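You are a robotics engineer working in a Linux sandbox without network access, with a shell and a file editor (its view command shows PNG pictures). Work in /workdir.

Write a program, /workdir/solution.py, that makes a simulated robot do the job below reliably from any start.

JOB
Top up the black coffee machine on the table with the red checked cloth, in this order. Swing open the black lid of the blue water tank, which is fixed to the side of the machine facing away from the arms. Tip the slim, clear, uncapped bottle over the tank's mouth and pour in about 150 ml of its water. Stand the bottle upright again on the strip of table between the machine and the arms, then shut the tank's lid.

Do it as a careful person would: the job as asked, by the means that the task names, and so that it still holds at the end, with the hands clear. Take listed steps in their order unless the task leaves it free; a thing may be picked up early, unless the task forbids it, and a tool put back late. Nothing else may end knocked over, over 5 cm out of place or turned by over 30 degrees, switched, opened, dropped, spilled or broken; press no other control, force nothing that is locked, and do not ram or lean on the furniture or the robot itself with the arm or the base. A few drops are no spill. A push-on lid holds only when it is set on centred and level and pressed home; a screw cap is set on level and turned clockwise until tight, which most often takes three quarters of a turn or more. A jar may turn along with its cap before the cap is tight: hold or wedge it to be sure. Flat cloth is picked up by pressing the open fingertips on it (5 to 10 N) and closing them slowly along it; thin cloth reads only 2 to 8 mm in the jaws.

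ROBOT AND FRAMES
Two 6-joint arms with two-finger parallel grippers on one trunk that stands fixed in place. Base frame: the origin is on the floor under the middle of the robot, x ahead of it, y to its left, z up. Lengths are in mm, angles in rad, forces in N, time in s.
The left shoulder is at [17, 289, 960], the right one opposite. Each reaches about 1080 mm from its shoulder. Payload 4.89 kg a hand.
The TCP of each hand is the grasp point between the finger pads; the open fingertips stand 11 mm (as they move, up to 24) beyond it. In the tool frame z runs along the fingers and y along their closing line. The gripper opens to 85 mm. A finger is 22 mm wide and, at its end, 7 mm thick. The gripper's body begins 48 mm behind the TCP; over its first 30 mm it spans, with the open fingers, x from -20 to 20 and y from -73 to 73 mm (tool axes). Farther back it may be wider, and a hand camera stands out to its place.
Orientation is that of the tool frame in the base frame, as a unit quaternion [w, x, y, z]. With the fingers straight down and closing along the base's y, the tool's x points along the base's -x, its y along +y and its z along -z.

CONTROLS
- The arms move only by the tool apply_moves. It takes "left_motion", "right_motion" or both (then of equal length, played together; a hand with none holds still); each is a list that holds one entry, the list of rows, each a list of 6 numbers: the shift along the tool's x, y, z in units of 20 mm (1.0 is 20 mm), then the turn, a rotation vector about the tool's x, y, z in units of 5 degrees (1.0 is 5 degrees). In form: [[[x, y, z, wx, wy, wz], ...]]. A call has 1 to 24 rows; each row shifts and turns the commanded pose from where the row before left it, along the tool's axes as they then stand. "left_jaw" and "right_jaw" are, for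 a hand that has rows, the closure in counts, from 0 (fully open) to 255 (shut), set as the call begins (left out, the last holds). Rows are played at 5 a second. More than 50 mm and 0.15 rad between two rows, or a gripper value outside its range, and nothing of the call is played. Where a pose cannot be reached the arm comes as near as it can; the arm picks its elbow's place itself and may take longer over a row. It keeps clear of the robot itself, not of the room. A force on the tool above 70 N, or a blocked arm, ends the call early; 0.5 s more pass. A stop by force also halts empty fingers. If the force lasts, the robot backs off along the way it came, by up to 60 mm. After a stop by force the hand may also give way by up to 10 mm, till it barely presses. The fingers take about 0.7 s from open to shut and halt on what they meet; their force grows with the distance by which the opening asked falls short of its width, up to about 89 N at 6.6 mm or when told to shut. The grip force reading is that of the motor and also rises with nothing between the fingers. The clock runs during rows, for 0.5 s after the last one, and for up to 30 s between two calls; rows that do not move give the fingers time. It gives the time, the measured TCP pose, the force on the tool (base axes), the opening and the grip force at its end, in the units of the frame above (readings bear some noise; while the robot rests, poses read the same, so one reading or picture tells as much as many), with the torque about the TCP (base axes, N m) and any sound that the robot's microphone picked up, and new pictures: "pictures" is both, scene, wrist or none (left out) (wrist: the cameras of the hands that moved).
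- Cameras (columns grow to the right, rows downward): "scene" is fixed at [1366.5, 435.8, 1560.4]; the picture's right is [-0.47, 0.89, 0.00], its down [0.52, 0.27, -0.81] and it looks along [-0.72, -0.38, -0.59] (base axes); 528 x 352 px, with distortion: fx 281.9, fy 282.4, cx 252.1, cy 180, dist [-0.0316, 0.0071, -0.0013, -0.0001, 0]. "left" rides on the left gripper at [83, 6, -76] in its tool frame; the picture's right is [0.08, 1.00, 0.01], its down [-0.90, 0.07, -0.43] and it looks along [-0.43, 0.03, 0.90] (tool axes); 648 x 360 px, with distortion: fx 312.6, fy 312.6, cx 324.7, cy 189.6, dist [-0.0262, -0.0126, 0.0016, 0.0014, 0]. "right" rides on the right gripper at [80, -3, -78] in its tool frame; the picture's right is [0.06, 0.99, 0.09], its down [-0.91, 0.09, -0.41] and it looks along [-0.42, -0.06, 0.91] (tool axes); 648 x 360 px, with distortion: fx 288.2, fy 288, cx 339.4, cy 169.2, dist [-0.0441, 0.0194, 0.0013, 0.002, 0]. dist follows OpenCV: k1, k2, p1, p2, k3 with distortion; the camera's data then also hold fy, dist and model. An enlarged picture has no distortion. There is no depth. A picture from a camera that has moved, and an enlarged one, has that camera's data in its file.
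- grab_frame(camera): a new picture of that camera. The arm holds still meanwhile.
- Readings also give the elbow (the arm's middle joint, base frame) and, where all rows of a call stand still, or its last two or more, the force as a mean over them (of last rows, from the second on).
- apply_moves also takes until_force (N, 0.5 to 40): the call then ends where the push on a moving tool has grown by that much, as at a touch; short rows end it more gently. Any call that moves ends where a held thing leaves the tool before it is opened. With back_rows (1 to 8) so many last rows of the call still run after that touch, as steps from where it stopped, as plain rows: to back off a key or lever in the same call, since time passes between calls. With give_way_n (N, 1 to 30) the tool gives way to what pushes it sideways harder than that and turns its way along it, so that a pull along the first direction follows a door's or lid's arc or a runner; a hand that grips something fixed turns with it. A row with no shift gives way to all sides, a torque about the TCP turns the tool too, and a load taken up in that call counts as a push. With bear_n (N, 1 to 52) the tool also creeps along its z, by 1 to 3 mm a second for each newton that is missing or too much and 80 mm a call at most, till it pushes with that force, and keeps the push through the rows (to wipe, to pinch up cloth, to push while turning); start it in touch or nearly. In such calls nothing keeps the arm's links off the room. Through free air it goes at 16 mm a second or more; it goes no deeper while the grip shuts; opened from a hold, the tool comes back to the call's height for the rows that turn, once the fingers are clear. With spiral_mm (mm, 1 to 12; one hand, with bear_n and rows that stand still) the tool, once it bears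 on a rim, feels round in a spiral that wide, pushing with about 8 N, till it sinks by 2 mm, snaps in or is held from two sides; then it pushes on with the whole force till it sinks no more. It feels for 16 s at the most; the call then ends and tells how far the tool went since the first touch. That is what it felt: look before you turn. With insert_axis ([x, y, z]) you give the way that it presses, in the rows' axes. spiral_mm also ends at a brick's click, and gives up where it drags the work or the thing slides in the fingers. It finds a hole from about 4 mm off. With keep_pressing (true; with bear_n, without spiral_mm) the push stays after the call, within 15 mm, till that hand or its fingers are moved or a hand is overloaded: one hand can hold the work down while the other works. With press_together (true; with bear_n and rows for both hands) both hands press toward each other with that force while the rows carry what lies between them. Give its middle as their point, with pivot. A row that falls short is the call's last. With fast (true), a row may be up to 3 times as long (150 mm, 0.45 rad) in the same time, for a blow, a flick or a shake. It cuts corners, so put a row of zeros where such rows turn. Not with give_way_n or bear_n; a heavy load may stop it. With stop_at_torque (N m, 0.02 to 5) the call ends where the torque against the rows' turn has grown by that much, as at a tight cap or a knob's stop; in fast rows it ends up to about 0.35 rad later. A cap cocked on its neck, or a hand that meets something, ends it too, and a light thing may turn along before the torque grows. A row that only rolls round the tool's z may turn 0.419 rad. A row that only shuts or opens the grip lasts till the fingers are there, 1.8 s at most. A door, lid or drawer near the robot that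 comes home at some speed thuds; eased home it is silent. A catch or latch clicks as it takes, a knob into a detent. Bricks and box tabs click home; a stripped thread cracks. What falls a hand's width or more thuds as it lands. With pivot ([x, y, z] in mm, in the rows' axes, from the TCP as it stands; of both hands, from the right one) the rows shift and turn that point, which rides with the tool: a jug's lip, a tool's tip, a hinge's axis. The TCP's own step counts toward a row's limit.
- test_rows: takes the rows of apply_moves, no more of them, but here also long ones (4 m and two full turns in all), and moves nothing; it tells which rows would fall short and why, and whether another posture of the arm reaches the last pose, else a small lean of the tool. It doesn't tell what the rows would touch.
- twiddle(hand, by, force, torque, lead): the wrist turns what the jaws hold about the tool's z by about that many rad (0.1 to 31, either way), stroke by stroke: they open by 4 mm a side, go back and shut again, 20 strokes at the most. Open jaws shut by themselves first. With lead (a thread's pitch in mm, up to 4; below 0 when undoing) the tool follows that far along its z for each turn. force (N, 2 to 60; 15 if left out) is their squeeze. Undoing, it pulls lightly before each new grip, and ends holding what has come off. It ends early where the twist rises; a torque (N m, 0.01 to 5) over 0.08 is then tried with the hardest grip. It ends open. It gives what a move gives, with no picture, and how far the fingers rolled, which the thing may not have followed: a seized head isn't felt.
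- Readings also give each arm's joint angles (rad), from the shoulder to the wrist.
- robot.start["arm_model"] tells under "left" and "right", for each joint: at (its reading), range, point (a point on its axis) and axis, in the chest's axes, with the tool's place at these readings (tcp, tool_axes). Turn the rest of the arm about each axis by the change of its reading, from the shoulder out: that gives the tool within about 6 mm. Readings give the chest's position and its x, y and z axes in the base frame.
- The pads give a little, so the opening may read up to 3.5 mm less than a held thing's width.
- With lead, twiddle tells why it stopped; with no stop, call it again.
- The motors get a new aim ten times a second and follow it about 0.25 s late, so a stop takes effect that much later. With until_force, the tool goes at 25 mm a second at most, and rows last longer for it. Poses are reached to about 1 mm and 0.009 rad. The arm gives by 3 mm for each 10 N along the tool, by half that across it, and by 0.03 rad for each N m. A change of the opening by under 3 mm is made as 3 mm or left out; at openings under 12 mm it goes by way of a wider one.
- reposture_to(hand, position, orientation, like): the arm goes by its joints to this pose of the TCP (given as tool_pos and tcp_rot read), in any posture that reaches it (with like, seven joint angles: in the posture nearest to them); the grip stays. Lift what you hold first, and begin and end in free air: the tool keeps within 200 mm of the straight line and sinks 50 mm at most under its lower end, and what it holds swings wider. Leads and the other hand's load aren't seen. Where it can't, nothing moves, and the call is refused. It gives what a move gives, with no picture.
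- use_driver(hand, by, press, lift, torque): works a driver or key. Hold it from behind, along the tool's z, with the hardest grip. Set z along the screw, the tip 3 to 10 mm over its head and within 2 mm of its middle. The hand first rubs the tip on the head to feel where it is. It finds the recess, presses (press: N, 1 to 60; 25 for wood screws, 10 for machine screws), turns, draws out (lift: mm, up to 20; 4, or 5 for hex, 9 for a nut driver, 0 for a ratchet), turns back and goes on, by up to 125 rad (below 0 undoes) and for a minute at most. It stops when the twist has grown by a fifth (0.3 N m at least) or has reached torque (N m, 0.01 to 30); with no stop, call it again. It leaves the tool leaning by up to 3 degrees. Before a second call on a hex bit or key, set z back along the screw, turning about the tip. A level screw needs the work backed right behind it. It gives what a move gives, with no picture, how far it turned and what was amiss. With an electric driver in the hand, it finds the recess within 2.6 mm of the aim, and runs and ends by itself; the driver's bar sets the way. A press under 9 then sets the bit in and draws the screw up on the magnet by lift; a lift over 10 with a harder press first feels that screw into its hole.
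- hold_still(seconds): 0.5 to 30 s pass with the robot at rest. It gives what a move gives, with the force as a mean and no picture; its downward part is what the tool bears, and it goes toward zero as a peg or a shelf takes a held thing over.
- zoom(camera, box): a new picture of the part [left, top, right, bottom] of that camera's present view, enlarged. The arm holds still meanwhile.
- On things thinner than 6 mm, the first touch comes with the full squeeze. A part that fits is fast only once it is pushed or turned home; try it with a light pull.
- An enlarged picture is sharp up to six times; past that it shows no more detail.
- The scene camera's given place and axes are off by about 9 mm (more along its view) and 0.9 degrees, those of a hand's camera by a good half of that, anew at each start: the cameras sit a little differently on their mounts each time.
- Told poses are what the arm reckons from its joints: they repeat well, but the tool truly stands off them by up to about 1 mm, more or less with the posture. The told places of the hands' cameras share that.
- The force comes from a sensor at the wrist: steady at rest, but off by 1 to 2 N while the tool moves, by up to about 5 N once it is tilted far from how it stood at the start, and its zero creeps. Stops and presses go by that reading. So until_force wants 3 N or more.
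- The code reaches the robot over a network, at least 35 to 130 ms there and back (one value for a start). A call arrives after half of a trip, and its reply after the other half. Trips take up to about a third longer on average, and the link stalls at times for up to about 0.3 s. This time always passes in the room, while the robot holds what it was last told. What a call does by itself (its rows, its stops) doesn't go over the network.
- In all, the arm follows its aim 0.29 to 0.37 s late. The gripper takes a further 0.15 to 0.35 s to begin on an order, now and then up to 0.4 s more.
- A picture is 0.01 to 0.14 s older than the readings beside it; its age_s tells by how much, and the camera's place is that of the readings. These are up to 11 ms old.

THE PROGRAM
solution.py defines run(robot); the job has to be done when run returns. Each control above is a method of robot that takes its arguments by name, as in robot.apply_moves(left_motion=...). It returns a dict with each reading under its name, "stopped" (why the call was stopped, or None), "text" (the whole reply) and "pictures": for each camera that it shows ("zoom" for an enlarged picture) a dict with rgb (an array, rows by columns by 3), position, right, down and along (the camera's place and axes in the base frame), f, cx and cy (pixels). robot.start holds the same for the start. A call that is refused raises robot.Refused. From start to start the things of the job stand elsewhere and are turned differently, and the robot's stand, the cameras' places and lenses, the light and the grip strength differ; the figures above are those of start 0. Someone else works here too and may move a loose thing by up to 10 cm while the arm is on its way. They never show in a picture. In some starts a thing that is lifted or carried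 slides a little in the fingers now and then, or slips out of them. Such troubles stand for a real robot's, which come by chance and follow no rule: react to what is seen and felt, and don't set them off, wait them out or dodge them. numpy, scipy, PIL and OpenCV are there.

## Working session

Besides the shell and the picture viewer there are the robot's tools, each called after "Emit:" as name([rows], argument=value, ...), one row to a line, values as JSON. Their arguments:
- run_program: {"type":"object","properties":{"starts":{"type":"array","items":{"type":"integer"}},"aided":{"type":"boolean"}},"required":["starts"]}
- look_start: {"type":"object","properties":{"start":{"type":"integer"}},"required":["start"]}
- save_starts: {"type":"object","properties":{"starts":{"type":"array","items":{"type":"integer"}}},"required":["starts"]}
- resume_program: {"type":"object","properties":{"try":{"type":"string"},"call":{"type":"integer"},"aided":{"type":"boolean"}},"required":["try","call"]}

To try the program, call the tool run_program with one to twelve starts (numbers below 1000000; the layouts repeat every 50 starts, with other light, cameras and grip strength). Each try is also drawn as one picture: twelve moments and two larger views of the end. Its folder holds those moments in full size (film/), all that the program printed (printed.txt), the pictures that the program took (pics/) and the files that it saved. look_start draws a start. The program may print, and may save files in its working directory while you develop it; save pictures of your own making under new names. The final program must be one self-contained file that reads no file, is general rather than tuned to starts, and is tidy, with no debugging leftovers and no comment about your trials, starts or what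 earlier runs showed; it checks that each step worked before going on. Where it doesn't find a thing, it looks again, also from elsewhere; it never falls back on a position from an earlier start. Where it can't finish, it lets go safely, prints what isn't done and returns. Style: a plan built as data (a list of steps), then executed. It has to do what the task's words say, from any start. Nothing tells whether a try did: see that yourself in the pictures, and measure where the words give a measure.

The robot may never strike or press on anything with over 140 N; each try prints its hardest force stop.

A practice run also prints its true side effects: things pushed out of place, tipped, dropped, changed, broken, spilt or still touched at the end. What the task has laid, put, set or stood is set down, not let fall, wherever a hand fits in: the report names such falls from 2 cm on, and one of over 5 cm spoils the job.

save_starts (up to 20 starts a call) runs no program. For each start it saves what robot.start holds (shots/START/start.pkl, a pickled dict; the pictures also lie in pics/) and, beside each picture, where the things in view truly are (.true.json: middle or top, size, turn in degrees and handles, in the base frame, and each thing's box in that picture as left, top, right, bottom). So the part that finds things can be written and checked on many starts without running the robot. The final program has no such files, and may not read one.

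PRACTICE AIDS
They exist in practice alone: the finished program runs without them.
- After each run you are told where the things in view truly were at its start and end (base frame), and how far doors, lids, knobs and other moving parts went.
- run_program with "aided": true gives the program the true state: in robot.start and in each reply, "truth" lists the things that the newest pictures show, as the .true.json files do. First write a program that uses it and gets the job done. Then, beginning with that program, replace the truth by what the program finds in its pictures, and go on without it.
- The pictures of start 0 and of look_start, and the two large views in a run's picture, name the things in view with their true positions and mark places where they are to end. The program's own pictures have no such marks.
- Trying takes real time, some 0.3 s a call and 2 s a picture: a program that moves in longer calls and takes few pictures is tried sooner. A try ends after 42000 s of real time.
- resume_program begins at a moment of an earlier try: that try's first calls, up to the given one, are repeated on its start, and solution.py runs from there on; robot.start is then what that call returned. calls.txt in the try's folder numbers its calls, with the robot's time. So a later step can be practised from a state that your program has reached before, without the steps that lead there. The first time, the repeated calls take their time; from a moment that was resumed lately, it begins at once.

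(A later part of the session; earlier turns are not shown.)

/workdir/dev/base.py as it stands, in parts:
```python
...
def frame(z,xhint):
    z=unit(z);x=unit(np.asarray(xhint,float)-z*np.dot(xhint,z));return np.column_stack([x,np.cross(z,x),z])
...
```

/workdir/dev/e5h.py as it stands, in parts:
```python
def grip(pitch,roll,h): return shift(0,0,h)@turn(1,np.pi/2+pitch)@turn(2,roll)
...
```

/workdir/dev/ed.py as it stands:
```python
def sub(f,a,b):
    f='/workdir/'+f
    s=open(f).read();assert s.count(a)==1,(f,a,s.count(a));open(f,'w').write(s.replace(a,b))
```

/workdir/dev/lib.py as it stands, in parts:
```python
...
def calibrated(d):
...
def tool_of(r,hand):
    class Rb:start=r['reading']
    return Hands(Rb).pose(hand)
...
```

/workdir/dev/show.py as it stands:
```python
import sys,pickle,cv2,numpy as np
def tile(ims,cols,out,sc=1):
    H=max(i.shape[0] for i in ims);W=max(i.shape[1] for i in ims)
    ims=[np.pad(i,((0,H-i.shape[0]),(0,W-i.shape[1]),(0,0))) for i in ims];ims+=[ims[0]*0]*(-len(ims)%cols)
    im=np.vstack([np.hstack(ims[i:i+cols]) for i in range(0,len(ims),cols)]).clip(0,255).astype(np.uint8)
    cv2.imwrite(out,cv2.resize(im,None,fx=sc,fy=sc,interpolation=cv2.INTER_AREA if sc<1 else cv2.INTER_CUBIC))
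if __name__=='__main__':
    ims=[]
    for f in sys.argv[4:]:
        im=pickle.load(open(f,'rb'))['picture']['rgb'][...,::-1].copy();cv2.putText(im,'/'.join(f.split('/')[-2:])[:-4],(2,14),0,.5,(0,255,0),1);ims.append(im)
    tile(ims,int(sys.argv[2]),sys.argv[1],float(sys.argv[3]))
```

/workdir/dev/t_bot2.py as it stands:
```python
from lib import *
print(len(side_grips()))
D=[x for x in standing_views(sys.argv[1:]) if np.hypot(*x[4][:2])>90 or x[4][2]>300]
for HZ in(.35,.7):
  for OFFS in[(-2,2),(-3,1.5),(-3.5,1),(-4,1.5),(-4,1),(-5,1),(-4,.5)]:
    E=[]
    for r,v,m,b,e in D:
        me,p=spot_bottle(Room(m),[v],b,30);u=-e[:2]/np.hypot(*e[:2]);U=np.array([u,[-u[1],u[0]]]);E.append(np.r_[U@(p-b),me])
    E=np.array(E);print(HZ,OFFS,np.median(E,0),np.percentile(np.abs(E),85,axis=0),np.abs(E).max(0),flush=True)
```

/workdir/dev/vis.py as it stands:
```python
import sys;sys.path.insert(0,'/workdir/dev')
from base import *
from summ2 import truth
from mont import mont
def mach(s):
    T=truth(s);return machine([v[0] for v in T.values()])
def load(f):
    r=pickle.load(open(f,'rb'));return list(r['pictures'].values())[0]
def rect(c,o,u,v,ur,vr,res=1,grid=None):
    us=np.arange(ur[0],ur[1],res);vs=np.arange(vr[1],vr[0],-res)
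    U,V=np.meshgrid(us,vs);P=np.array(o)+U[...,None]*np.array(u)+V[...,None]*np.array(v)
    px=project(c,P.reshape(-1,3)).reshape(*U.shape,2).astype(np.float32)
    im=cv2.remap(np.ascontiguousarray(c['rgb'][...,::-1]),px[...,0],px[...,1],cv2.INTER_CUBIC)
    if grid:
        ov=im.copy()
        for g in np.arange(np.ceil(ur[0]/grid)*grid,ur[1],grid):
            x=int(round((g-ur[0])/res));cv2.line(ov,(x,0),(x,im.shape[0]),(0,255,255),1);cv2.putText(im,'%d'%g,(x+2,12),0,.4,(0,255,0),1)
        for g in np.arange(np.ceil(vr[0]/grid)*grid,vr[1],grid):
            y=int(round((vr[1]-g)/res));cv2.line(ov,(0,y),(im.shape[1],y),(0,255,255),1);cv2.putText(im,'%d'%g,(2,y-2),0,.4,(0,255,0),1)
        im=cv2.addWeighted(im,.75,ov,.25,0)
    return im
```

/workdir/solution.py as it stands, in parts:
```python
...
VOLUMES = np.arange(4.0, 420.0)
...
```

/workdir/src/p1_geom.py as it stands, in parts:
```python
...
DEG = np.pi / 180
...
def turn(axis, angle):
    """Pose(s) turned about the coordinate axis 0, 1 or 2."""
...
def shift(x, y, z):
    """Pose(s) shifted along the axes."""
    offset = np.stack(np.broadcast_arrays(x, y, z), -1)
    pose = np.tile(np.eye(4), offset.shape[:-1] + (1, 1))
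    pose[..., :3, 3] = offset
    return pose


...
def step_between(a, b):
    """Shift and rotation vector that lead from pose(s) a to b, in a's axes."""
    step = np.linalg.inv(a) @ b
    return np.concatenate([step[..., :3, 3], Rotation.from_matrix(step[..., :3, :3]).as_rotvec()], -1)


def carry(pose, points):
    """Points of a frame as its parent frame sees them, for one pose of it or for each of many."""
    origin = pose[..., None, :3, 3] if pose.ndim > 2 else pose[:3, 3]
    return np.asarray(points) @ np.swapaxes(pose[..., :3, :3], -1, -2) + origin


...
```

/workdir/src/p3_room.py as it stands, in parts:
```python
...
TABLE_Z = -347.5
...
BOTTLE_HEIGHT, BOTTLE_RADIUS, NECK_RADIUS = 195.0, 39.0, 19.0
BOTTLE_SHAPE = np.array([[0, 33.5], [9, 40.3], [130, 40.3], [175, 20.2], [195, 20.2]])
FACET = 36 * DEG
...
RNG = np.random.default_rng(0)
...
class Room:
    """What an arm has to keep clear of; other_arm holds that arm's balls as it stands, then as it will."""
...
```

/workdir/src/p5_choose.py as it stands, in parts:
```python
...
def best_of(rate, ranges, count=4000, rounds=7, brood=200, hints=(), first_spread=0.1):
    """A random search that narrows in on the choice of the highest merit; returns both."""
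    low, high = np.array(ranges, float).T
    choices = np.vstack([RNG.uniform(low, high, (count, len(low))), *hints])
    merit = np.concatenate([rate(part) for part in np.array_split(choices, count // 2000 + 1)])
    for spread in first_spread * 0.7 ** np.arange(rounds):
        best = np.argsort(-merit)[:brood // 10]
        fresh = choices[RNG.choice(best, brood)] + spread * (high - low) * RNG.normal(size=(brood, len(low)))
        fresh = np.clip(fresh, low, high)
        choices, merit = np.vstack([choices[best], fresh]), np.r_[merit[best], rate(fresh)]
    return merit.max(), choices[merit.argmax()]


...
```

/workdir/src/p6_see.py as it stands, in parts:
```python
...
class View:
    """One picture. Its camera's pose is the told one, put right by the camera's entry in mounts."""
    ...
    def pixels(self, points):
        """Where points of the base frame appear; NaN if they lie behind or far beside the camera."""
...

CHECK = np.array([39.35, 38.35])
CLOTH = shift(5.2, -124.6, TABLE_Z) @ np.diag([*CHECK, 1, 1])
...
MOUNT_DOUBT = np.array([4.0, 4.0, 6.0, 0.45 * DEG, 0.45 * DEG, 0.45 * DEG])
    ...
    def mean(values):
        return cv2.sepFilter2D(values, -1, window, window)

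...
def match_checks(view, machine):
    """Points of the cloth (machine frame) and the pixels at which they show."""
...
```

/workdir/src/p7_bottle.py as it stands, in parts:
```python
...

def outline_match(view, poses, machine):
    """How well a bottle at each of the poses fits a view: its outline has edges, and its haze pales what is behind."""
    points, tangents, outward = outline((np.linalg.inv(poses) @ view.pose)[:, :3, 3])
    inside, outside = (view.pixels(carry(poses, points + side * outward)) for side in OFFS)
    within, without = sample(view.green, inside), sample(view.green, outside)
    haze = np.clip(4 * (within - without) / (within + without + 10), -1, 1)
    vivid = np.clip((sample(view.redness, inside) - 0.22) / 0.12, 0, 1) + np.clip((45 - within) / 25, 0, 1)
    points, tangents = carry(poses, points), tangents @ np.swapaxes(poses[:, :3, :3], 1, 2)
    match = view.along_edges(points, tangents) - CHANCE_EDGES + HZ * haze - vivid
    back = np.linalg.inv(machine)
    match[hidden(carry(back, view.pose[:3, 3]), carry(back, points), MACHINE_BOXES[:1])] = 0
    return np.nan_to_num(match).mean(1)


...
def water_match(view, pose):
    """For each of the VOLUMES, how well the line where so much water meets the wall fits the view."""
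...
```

```bash
cd /workdir/dev && export OMP_NUM_THREADS=1 OPENBLAS_NUM_THREADS=1; sed -i 's/^    E=\[\]/    E=[];import lib;lib.HZ=HZ;lib.OFFS=OFFS/' t_bot2.py
python3 t_bot2.py 015_start7 015_start9 016_start100 016_start104 &
cat > t_fit2.py <<'E'
from lib import *
for d in sys.argv[1:]:
    R,m,mounts=calibrated(d);R=[r for r in R if r['tag'] in('start','survey')][1:];T=R[-1]['truth']
    views=[View(r['camera'],r['picture'],mounts) for r in R];F=[(v.focus.copy(),v.centre.copy(),v.dist.copy()) for v in views]
    err=lambda m:carry(np.linalg.inv(m),[T['water tank lid']['pivot'],T['coffee table']['top']]).ravel()
    M=[(v,match_checks(v,m)) for v in views];print(d)
    for r,(v,(p,q)) in zip(R,M):
        e=v.pixels(carry(m,p))-q;eye=np.linalg.inv(tool_of(r,v.camera))@v.told;e0=[np.linalg.inv(tool_of(r,w.camera))@w.told for r,w in zip(R,views) if w.camera==v.camera][0]
        print('  ',v.camera,r['picture']['age_s'],np.median(e,0),np.median(np.abs(e-np.median(e,0)),0),step_between(e0,eye)/[1,1,1,DEG,DEG,DEG])
    def costs(g):
        mounts.update(zip(mounts,g[12:].reshape(-1,6)*MOUNT_DOUBT))
        for v,f in zip(views,F):
            k=g[4:8] if v.camera=='left' else g[8:12];v.focus=f[0]*(1+k[0]/100);v.centre=f[1]+k[1:3];v.dist=f[2]+[k[3]/100,0,0,0,0]
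        pose=m@shift(*g[:3])@turn(2,g[3]*DEG)
        return np.r_[np.vstack([v.pixels(carry(pose,p))-q for v,(p,q) in M]).ravel()/.3,g[12:]*.5]
    g=np.r_[np.zeros(12),(np.array(list(mounts.values()))/MOUNT_DOUBT).ravel()]
    r=optimize.least_squares(costs,g,loss='soft_l1');g=r.x
    print('   ',g[4:12],g[18:],err(m@shift(*g[:3])@turn(2,g[3]*DEG)),np.median(np.abs(r.fun))*.3)
E
python3 t_fit2.py 015_start7 016_start100 016_start104 > /tmp/f.txt; wait; cat /tmp/f.txt
```

```text
14
0.35 (-2, 2) [ 3.15 -0.14  0.57] [6.33 1.96 0.66] [8.43 3.49 0.96]
0.35 (-3, 1.5) [ 2.42 -0.04  0.57] [6.26 1.99 0.65] [7.77 2.56 0.95]
0.35 (-3.5, 1) [ 2.47 -0.03  0.56] [4.99 2.07 0.65] [7.43 2.49 0.95]
0.35 (-4, 1.5) [ 3.   -0.07  0.57] [5.89 1.97 0.66] [7.85 2.66 0.96]
0.35 (-4, 1) [ 2.33 -0.02  0.57] [4.93 2.01 0.65] [7.39 2.44 0.95]
0.35 (-5, 1) [ 2.95 -0.07  0.57] [4.3  1.99 0.65] [7.26 2.11 0.95]
0.35 (-4, 0.5) [ 2.37 -0.1   0.56] [3.82 2.04 0.64] [7.33 3.07 0.94]
0.7 (-2, 2) [ 2.22 -0.18  0.69] [6.94 2.28 0.84] [13.08  4.72  1.26]
0.7 (-3, 1.5) [2.35 0.1  0.7 ] [5.99 2.25 0.83] [12.63  3.95  1.26]
0.7 (-3.5, 1) [2.48 0.2  0.71] [5.7  2.23 0.84] [14.14  3.8   1.25]
0.7 (-4, 1.5) [2.94 0.05 0.72] [6.61 2.08 0.84] [18.57  3.59  1.27]
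0.7 (-4, 1) [2.92 0.18 0.72] [4.94 1.74 0.84] [8.36 3.12 1.25]
0.7 (-5, 1) [ 2.57 -0.07  0.73] [5.33 2.09 0.85] [14.35  3.78  1.26]
0.7 (-4, 0.5) [2.13 0.1  0.71] [5.04 2.18 0.81] [18.98  3.91  1.23]
015_start7
   right 0.02 [ 0.   -0.12] [0.06 0.06] [ 0.  0.  0. -0. -0.  0.]
   left 0.021 [ 0.06 -0.01] [0.07 0.07] [ 0.  0.  0.  0. -0. -0.]
   left 0.052 [ 0.02 -0.13] [0.06 0.06] [-0.03 -0.04  0.02  0.05  0.05 -0.18]
   left 0.031 [-0.06  0.15] [0.06 0.06] [-0.02  0.04  0.15  0.1  -0.08 -0.05]
   left 0.027 [-0.1  0.2] [0.08 0.07] [-0.07 -0.45  0.01  0.09 -0.01 -0.13]
   left 0.025 [ 0.09 -0.19] [0.11 0.24] [ 0.29  0.09 -0.03 -0.06 -0.21 -0.04]
   right 0.028 [0.14 0.15] [0.1  0.08] [-0.3   0.1  -0.08  0.15 -0.01  0.06]
   right 0.027 [-0.25  0.01] [0.06 0.06] [ 0.12  0.22  0.05  0.04 -0.06  0.05]
   right 0.048 [ 0.04 -0.07] [0.07 0.07] [ 0.16  0.23  0.04  0.12 -0.12  0.11]
   right 0.023 [0.09 0.03] [0.06 0.08] [ 0.21 -0.04  0.24  0.04 -0.21 -0.04]
    [ 0.04 -0.21 -0.47  0.66  1.14 -0.26  1.43 -0.19] [ 1.06 -0.8   0.36  0.02  0.09  0.6  -0.27 -0.02 -1.36  0.02 -0.35  0.12] [  -0.12   -0.37   -0.19   -3.77 -317.18 -348.19] 0.1048096026187153
016_start100
   left 0.045 [-0.35  0.64] [0.13 0.21] [-0. -0.  0.  0.  0.  0.]
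   right 0.032 [ 0.03 -0.15] [0.14 0.07] [ 0.  0. -0. -0.  0.  0.]
   left 0.039 [-0.86 -0.02] [0.15 0.1 ] [-0.54  0.53  0.05  0.16  0.02 -0.11]
   left 0.016 [ 0.37 -0.44] [0.13 0.09] [-0.53  0.42 -0.38  0.22  0.14 -0.05]
   left 0.046 [ 0.13 -0.12] [0.22 0.3 ] [-0.5  -0.37  0.54  0.04  0.18  0.05]
   left 0.033 [0.29 0.28] [0.16 0.17] [ 0.07 -0.17  0.12  0.15 -0.03  0.03]
   right 0.04 [-0.19 -0.16] [0.06 0.1 ] [ 0.41 -0.1  -0.02  0.06  0.01 -0.03]
   right 0.037 [-0.09  0.03] [0.08 0.12] [-0.03  0.31  0.11  0.12  0.08  0.04]
   right 0.047 [0.23 0.28] [0.12 0.12] [ 0.    0.07 -0.02  0.11  0.01 -0.02]
   right 0.02 [0.37 0.06] [0.22 0.14] [ 0.01 -0.36  0.27 -0.    0.01 -0.05]
    [-0.97 -1.61 -3.68 -0.29  0.74  0.07  1.74 -0.08] [ 0.78 -0.45  3.38  1.45  1.06 -1.76 -0.02  1.1   0.29 -1.21  0.43 -1.3 ] [   1.74   -0.8    -0.74   -5.18 -317.74 -347.74] 0.213677414546396
016_start104
   left 0.047 [-0.17  0.04] [0.07 0.05] [-0. -0.  0. -0.  0.  0.]
   right 0.019 [ 0.12 -0.06] [0.07 0.05] [ 0.  0.  0.  0. -0. -0.]
   left 0.024 [0.45 0.11] [0.08 0.07] [ 0.23  0.07  0.51  0.05 -0.04 -0.13]
   left 0.049 [-0.18  0.01] [0.07 0.07] [ 0.15  0.01  0.1   0.07  0.06 -0.04]
   left 0.033 [ 0.03 -0.18] [0.07 0.05] [ 0.22  0.33  0.29 -0.09  0.1   0.  ]
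   left 0.019 [ 0.01 -0.02] [0.1 0.1] [-0.12 -0.13  0.18 -0.06  0.11 -0.04]
   right 0.03 [-0.1  -0.48] [0.08 0.11] [-0.46 -0.27  0.17 -0.2   0.15  0.05]
   right 0.049 [-0.1  0.2] [0.09 0.06] [ 0.08 -0.26  0.03 -0.09  0.06 -0.01]
   right 0.023 [ 0.08 -0.05] [0.08 0.09] [-0.21  0.18 -0.07 -0.01 -0.03 -0.03]
   right 0.051 [0.02 0.16] [0.07 0.07] [-0.11 -0.01  0.03 -0.07  0.06 -0.06]
    [ 0.44  0.25 -0.25 -0.35 -0.04 -0.99 -1.26 -0.04] [ 0.48  0.7   0.68 -0.01  0.32 -0.06  0.08 -0.28  1.43  0.33 -0.19 -2.06] [  -0.23   -0.02   -0.58   -5.27 -316.73 -347.58] 0.1212992366276211
```

```bash
cd /workdir && python3 - <<'E'
import glob,os
for d in('016_start100','016_start104'):
    F=sorted(glob.glob(f'runs/{d}/*.pkl'));T=[os.path.getmtime(f) for f in F]
    print(' '.join('%s:%.0f'%(f.split('/')[-1][:-4],b-a) for f,a,b in zip(F[1:],T,T[1:])))
E
nproc; sed -n 95,135p runs/016_start100/calls.txt | tr '\n' ';'; uptime; ps aux --sort=-%cpu | head -5
```

```text
001_survey_left:1 002_survey_right:1 003_survey_left:25 004_survey_left:18 005_survey_left:15 006_survey_left:18 007_survey_right:17 008_survey_right:10 009_survey_right:23 010_survey_right:8 011_pick_up_right:207 012_pick_up_right:2 013_pick_up_right:11 014_pick_up_right:2 015_pick_up_right:7 016_pick_up_right:6 017_pick_up_right:7 018_pour_right:83 019_pour_left:1 020_pour_right:15 021_pour_left:1 022_pour_right:138 023_pour_left:1 024_pour_right:17 025_pour_left:1 026_pour_right:152 027_pour_left:1 028_pour_right:17 029_pour_left:1 030_pour_right:154 031_pour_left:2 032_pour_right:17 033_pour_left:1 034_pour_right:189 035_pour_left:2 036_pour_right:18 037_pour_left:1 038_put_down_right:96 039_put_down_right:37
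001_survey_left:1 002_survey_right:1 003_survey_left:25 004_survey_left:16 005_survey_left:26 006_survey_left:22 007_survey_right:24 008_survey_right:11 009_survey_right:8 010_survey_right:72 011_pick_up_left:272 012_pick_up_left:2 013_pick_up_left:9 014_pick_up_left:2 015_pick_up_left:9 016_pick_up_left:7 017_pick_up_left:8 018_pour_left:84 019_pour_right:1 020_pour_left:16 021_pour_right:1 022_pour_left:295 023_pour_right:1 024_pour_left:17 025_pour_right:1 026_pour_left:266 027_pour_right:2 028_pour_left:18 029_pour_right:1 030_pour_left:232 031_pour_right:1 032_pour_left:18 033_pour_right:1 034_pour_left:215 035_pour_right:2 036_pour_left:18 037_pour_right:1 038_put_down_left:60 039_put_down_left:40
2
95 153.0 s test_rows;96 156.7 s apply_moves;97 156.8 s test_rows;98 160.5 s apply_moves;99 160.6 s grab_frame;100 161.1 s zoom;101 161.4 s test_rows;102 166.8 s apply_moves;103 166.8 s grab_frame;104 167.2 s zoom;105 167.4 s test_rows;106 170.9 s apply_moves;107 171.0 s grab_frame;108 171.4 s test_rows;109 173.9 s apply_moves;110 174.0 s grab_frame;111 174.5 s test_rows;112 177.2 s apply_moves;113 177.3 s grab_frame;114 179.9 s hold_still;115 181.8 s apply_moves;116 182.9 s hold_still;117 183.0 s test_rows;118 185.1 s apply_moves;119 187.7 s hold_still;120 190.6 s test_rows;121 195.9 s apply_moves;122 196.0 s test_rows;123 200.9 s apply_moves;124 201.0 s test_rows;125 205.5 s apply_moves;126 205.9 s test_rows;127 208.8 s apply_moves;128 210.4 s hold_still;129 210.4 s grab_frame;130 210.6 s zoom;131 212.0 s test_rows;132 213.9 s apply_moves;133 215.4 s hold_still;134 215.6 s grab_frame;135 215.7 s zoom; 19:28:34 up  7:16,  0 users,  load average: 0.01, 0.06, 0.08
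USER       PID %CPU %MEM    VSZ   RSS TTY      STAT START   TIME COMMAND
root         1  0.2  0.3  65092 13092 ?        S<Ll 12:12   1:10 /process_api --firecracker-init --addr 0.0.0.0:2024 --max-ws-buffer-size 32768 --block-local-connections --log-vsock-port 5002 --control-vsock-port 5001 --listen-vsock-port 2024 --tcp-readiness-only --auth-required
root      3815  0.1  0.0      0     0 ?        I    19:17   0:01 [kdamond.0]
root      3456  0.0  0.0      0     0 ?        I    18:27   0:00 [kworker/1:2-cgroup_pidlist_destroy]
```

```bash
cd /workdir/dev && export OMP_NUM_THREADS=1 OPENBLAS_NUM_THREADS=1; python3 - <<'E'
from ed import sub
s=open('../src/p7_bottle.py').read()
i=s.index('OFFS=');j=s.index('def outline_match')
s=s[:i]+'''OFFS=(-3.5,1);HZ=.35
def radial(bearings):
    return np.stack([np.cos(bearings), np.sin(bearings), np.zeros_like(bearings)], -1)


def outline(eyes):
    """Points, tangents and outward directions of the bottle's outline from each eye, in the bottle frame."""
    x, y, z = eyes.T[..., None]
    bearing, away = np.arctan2(y, x), np.hypot(x, y)
    heights = np.arange(13, BOTTLE_HEIGHT, 5.0)
    radii = np.interp(heights, *BOTTLE_SHAPE.T)
    slopes = np.interp(heights + 1, *BOTTLE_SHAPE.T) - radii
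    with np.errstate(invalid="ignore"):
        aside = np.arccos((radii - slopes * (heights - z)) * np.cos(FACET / 2) / away)
    parts = []
    for side in -1, 1:
        outward = radial(np.round((bearing + side * aside) / FACET) * FACET)
        parts.append([outward * radii[:, None] + heights[:, None] * Z, outward * slopes[:, None] + Z, outward])
    rim, foot = np.linspace(-2.9, 2.9, 14), np.linspace(-1.1, 1.1, 14)
    from_above = away * np.cos(foot) - BOTTLE_RADIUS < 0.75 * z
    for arc, corner in (rim, BOTTLE_SHAPE[-1] - 0.7), (foot, BOTTLE_SHAPE[from_above.astype(int)]):
        outward = radial(bearing + arc)
        parts.append([outward * 0.98 * corner[..., 1:] + corner[..., :1] * Z, np.cross(outward, Z), outward])
    return np.concatenate(parts, 2)


'''+s[j:]
open('../src/p7_bottle.py','w').write(s)
sub('src/p3_room.py','[[0, 33.5], [9, 40.3], [130, 40.3], [175, 20.2], [195, 20.2]]','[[0, 33.5], [9, 40.0], [130, 40.0], [175, 20.0], [195, 20.0]]')
E
cat >> lib.py <<'E'
def draw(v,P,k=2,im=None,col=(0,255,0)):
    pt=outline((np.linalg.inv(P)@v.pose)[None,:3,3])[0][0]
    if im is None:im=cv2.resize(255*(v.rgb[...,::-1]/255)**.75,None,fx=k,fy=k,interpolation=cv2.INTER_CUBIC)
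    for q in v.pixels(carry(P,pt)):
        if np.isfinite(q).all():cv2.circle(im,tuple(int(round(x)) for x in q*k+(k-1)/2),2,col,-1)
    return im
E
cat > t_ov.py <<'E'
from lib import *
ims=[]
for d,N in[('016_start104',(18,19,20,21)),('016_start100',(18,19,20,21))]:
    R,m,mounts=calibrated(d)
    for n in N:
        r=R[n];v=View(r['camera'],r['picture'],mounts);ims.append(draw(v,tool_of(r,r['hand'])@np.linalg.inv(r['grip0']))[:,180:980])
tile(ims,4,'/workdir/pics/a.png',.62)
E
python3 t_ov.py
```

```text
(no output)
```

View /workdir/pics/a.png

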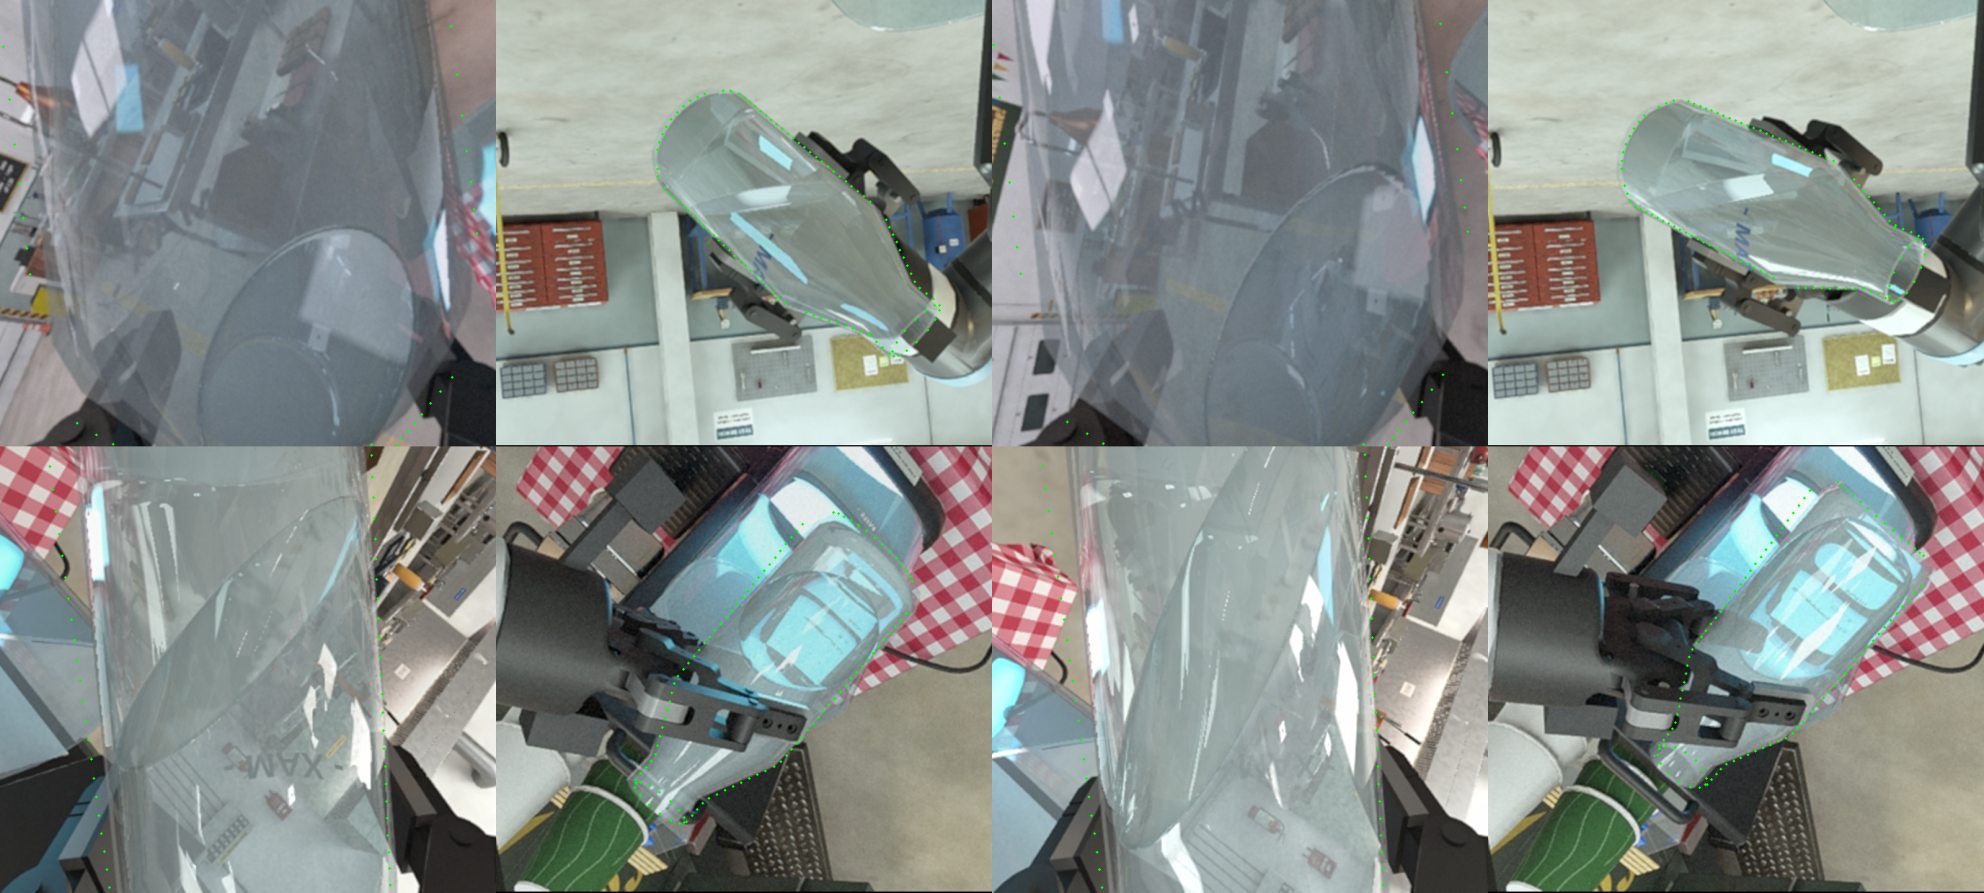

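```bash
cd /workdir/dev && export OMP_NUM_THREADS=1 OPENBLAS_NUM_THREADS=1; cat > t_fit.py <<'E'
from lib import *
for d in sys.argv[1:]:
    R,m,mounts=calibrated(d);T=R[10]['truth'];R=[r for r in R if r['tag'] in('start','survey','far','near','pick_up') and not r.get('zoom')]
    views=[View(r['camera'],r['picture'],mounts) for r in R]
    err=lambda m:carry(np.linalg.inv(m),[T['water tank lid']['pivot'],T['coffee table']['top']]).ravel()
    M=[(v,match_checks(v,m)) for v in views if v.pose[2,3]-m[2,3]>TABLE_Z+150];M=[x for x in M if len(x[1][0])>25]
    for keep in(1,.15):
      def costs(g):
        mounts.update(zip(mounts,g[6:].reshape(-1,6)*MOUNT_DOUBT))
        pose=m@shift(*g[:3])@turn(2,g[3]*DEG)@shift(0,-126,0)@np.diag([1+g[4]/1000,1+g[5]/1000,1,1])@shift(0,126,0)
        E=[v.pixels(carry(pose,p))-q for v,(p,q) in M]
        return np.r_[np.vstack([e-(1-keep)*e.mean(0) for e in E]).ravel()/.3,g[6:]*.5]
      g=np.r_[np.zeros(6),(np.array(list(mounts.values()))/MOUNT_DOUBT).ravel()]
      r=optimize.least_squares(costs,g,loss='soft_l1');g=r.x
      print(d,keep,len(M),g[12:],CHECK*(1+g[4:6]/1000),err(m@shift(*g[:3])@turn(2,g[3]*DEG)),round(np.median(np.abs(r.fun))*.3,2))
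E
python3 t_fit.py 015_start7 015_start9 016_start100 016_start104
```

```text
015_start7 1 15 [ 0.98 -0.46  0.36  0.04  0.28  0.49  0.03 -0.22 -0.29  0.47 -0.45 -0.06] [39.38 38.41] [   0.18   -0.6    -0.33   -3.83 -317.4  -348.33] 0.12
015_start7 0.15 15 [ 1.   -0.49  0.2   0.06  0.28  0.19 -0.41 -0.19 -0.45  0.48 -0.16 -0.24] [39.45 38.47] [   0.71   -0.64   -0.32   -4.06 -317.43 -348.32] 0.07
015_start9 1 12 [ 1.2  -0.23 -1.11  0.51  0.85 -0.19 -0.26 -0.55  1.98 -0.1   1.04  1.37] [39.49 38.46] [  -0.05    0.23   -0.48   -5.29 -316.15 -348.48] 0.09
015_start9 0.15 12 [ 1.44 -0.18 -1.03  0.6   0.65 -0.03 -0.1  -0.29  2.    0.12  0.88  1.58] [39.49 38.48] [  -0.26    0.34   -0.01   -4.9  -316.05 -348.01] 0.07
016_start100 1 13 [ 1.04 -0.14  2.35  0.1   1.55 -1.48  1.07  1.48  1.65 -0.1  -0.28 -1.39] [39.33 38.24] [   1.01   -0.69    0.53   -4.96 -317.66 -346.47] 0.25
016_start100 0.15 13 [ 1.62 -0.97  2.59 -0.39  1.05 -0.41  0.52  1.3   1.55 -0.24  0.34 -0.73] [39.31 38.36] [  -0.02   -0.41    2.46   -4.64 -317.4  -344.54] 0.11
016_start104 1 13 [ 0.22  0.43  0.54 -0.38  0.41  0.12  0.31 -0.08  0.9  -0.07 -0.   -2.01] [39.53 38.51] [  -0.31    0.05   -0.54   -5.15 -316.66 -347.54] 0.12
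016_start104 0.15 13 [ 0.28  0.53  0.49 -0.26  0.3   0.17  0.34 -0.04  0.89 -0.01 -0.06 -1.98] [39.52 38.52] [  -0.34   -0.09   -0.67   -4.93 -316.81 -347.67] 0.07
```

```bash
cd /workdir/dev && export OMP_NUM_THREADS=1 OPENBLAS_NUM_THREADS=1; rm ../runs/*/cal.pk; python3 - <<'E'
from ed import sub
sub('src/p6_see.py','[39.35, 38.35]','[39.5, 38.5]')
sub('src/p5_choose.py','''        fresh = choices[RNG.choice(best, brood)] + spread * (high - low) * RNG.normal(size=(brood, len(low)))
        fresh = np.clip(fresh, low, high)
''','''        parents, one, other = choices[RNG.choice(best, (3, brood))]
        noise = spread * (high - low) * RNG.normal(size=parents.shape)
        fresh = np.clip(parents + noise + (one - other) * RNG.uniform(-0.7, 0.7, (brood, 1)).clip(0), low, high)
''')
E
cat > t_grip.py <<'E'
from lib import *
def fit(room,S,grip,spin=0):
    def grips(sl):
        x,y,z,pitch,yaw=sl.T[:5]
        return shift(*grip[:3,3])@turn(1,pitch)@turn(0,yaw)@shift(x,y,z)@shift(*-grip[:3,3])@grip
    def poses(sl,v,tool,w):
        P=tool@np.linalg.inv(grips(sl))@turn(2,sl[:,7])
        if w:P[:,:3,3]+=sl[:,5:7]@v.pose[:3,:2].T
        return P
    def rate(sl):
        return np.mean([outline_match(v,poses(sl,v,t,w),room.machine) for v,t,w in S],0)-0.01*np.linalg.norm((sl/reach)[:,:7],axis=1)
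    reach=np.array([12,2,15,8*DEG,1*DEG,4,4,spin*DEG+1e-9])
    me,sl=best_of(rate,np.c_[-reach,reach],3000,16,300,[np.zeros(8)],.08)
    return me,sl,grips(sl),[poses(sl[None],*s)[0] for s in S]
ims=[]
for d in sys.argv[1:]:
    R,m,mounts=calibrated(d);room=Room(m);R=[r for r in R if r['tag']=='pour']
    for k in range(0,len(R),4):
      G=R[k:k+4];S=[(View(r['camera'],r['picture'],mounts),tool_of(r,r['hand']),r['zoom']) for r in G]
      for spin in(0,18):
        t=time.time();me,sl,g,P=fit(room,S,G[0]['grip0'],spin)
        def err(g):
            o=[]
            for r,s in zip(G,S):
                B=s[1]@np.linalg.inv(g);b=r['truth']['soda bottle'];o.append(np.r_[carry(np.linalg.inv(B),b['centre'])-[0,0,97.5],b['tilt']-np.arccos(B[2,2])/DEG])
            return np.mean(o,0)
        W=np.array([water_match(s[0],p) for s,p in zip(S,P)])
        print(d,k,'%.2f'%me,sl/[1,1,1,DEG,DEG,1,1,DEG],'err',err(g),VOLUMES[W.argmax(1)],W.max(1),'%.0fs'%(time.time()-t),flush=True)
      if k==0:ims+=[draw(s[0],p)[:,180:980] for s,p in zip(S,P)]
tile(ims,4,'/workdir/pics/%s.png'%d,.62)
E
python3 t_grip.py 016_start104 > /tmp/g.txt & python3 t_grip.py 016_start100; wait; cat /tmp/g.txt; python3 -c "
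import cv2,numpy as np
cv2.imwrite('/workdir/pics/a.png',np.vstack([cv2.imread('/workdir/pics/016_start10%d.png'%k) for k in(4,0)]))"
```

```text
016_start100 0 0.36 [ 0.64 -1.03  0.78  3.45  0.06 -1.79  1.66 -0.  ] err [-0.01 -0.2  -0.89 -0.33] [238. 226. 245. 230.] [0.24 0.22 0.24 0.31] 2s
016_start100 0 0.37 [-0.53 -0.83 -3.74  3.   -0.28 -0.09 -2.06  1.79] err [-1.34 -0.07 -5.34 -0.82] [217. 229. 227. 226.] [0.27 0.25 0.24 0.32] 2s
016_start100 4 0.38 [ 0.08 -1.55 -2.5   4.18  0.39 -0.46 -0.76  0.  ] err [-0.99 -0.99 -4.19  0.5 ] [213. 215. 226. 191.] [0.19 0.26 0.24 0.27] 2s
016_start100 4 0.38 [ 0.14 -1.54 -2.5   4.14  0.41 -0.4  -0.91 -0.75] err [-0.92 -0.98 -4.2   0.5 ] [214. 215. 226. 220.] [0.17 0.24 0.22 0.28] 2s
016_start100 8 0.35 [-0.49 -0.58 -1.37  3.39 -0.75 -1.27  0.27  0.  ] err [-1.4   0.13 -2.96 -0.71] [205. 204. 214. 202.] [0.17 0.3  0.21 0.3 ] 2s
016_start100 8 0.36 [-0.24 -1.27 -2.56  3.7  -0.05 -0.61 -1.07  0.85] err [-1.28 -0.43 -4.15  0.06] [210. 206. 211. 193.] [0.16 0.27 0.22 0.3 ] 2s
016_start100 12 0.36 [ 0.49 -1.28 -1.25  3.84 -0.05 -1.11  0.27 -0.  ] err [-0.51 -1.08 -3.06 -0.28] [192. 194. 207. 190.] [0.18 0.23 0.22 0.29] 2s
016_start100 12 0.35 [-0.2  -1.44 -1.14  3.95  0.04 -1.67  0.1  -1.91] err [-1.21 -1.22 -2.9  -0.15] [202. 197. 208. 195.] [0.18 0.24 0.22 0.29] 2s
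016_start100 16 0.36 [-0.99 -0.27  0.5   5.68 -0.96 -2.68  1.06  0.  ] err [-2.05 -0.03 -2.08 -1.38] [153. 139. 153. 161.] [0.18 0.32 0.17 0.23] 2s
016_start100 16 0.36 [-1.17 -0.62  1.07  5.78 -0.78 -3.32  1.18 -0.84] err [-2.18 -0.34 -1.48 -1.18] [162. 141. 155. 154.] [0.18 0.31 0.15 0.25] 2s
016_start104 0 0.40 [-0.57  0.15 -0.42 -0.58  0.47  0.    1.01 -0.  ] err [ 0.18  0.29 -0.43 -0.5 ] [282. 266. 275. 267.] [0.28 0.24 0.2  0.21] 2s
016_start104 0 0.43 [ -2.38   0.58  -0.69  -0.72   0.33   0.06   2.03 -12.07] err [-1.68  0.77 -0.73 -0.66] [274. 266. 270. 266.] [0.23 0.24 0.21 0.21] 2s
016_start104 4 0.39 [-0.85 -0.12 -0.27 -0.84 -0.08  0.18  0.81 -0.  ] err [-0.46  0.52 -0.53 -1.08] [193. 183. 191. 183.] [0.32 0.27 0.2  0.28] 2s
016_start104 4 0.40 [ -2.65  -0.67   0.15  -1.02   0.35   1.15   0.81 -16.82] err [-2.33 -0.19 -0.14 -0.7 ] [190. 186. 181. 186.] [0.29 0.27 0.17 0.28] 2s
016_start104 8 0.38 [-0.41 -0.05 -0.51 -1.15  0.08 -0.17  0.46  0.  ] err [ 0.08  0.49 -0.99 -0.91] [136. 121. 127. 122.] [0.25 0.24 0.19 0.31] 2s
016_start104 8 0.39 [ -2.52   0.3    0.59  -0.67   0.43   0.41   1.67 -15.01] err [-1.87  0.7   0.08 -0.45] [131. 124. 126. 123.] [0.26 0.24 0.2  0.34] 2s
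016_start104 12 0.40 [-0.52  0.05  0.05 -0.85  0.17  0.06  1.25  0.  ] err [ 0.04  0.47 -0.21 -0.85] [77. 74. 92. 76.] [0.16 0.22 0.18 0.31] 2s
016_start104 12 0.40 [-0.54  0.17  0.06 -0.92  0.17 -0.04  1.26 -0.16] err [-0.01  0.58 -0.2  -0.87] [77. 75. 91. 75.] [0.16 0.22 0.19 0.3 ] 2s
016_start104 16 0.37 [-0.12  0.08 -0.81 -1.73  0.09 -0.88  0.57 -0.  ] err [ 0.48  0.69 -1.5  -0.34] [50. 49. 63. 49.] [0.18 0.27 0.19 0.31] 2s
016_start104 16 0.38 [-0.17  0.15 -0.29 -1.37  0.3  -0.35  0.66  0.96] err [ 0.55  0.68 -0.98 -0.07] [51. 51. 64. 50.] [0.19 0.29 0.21 0.33] 2s
```

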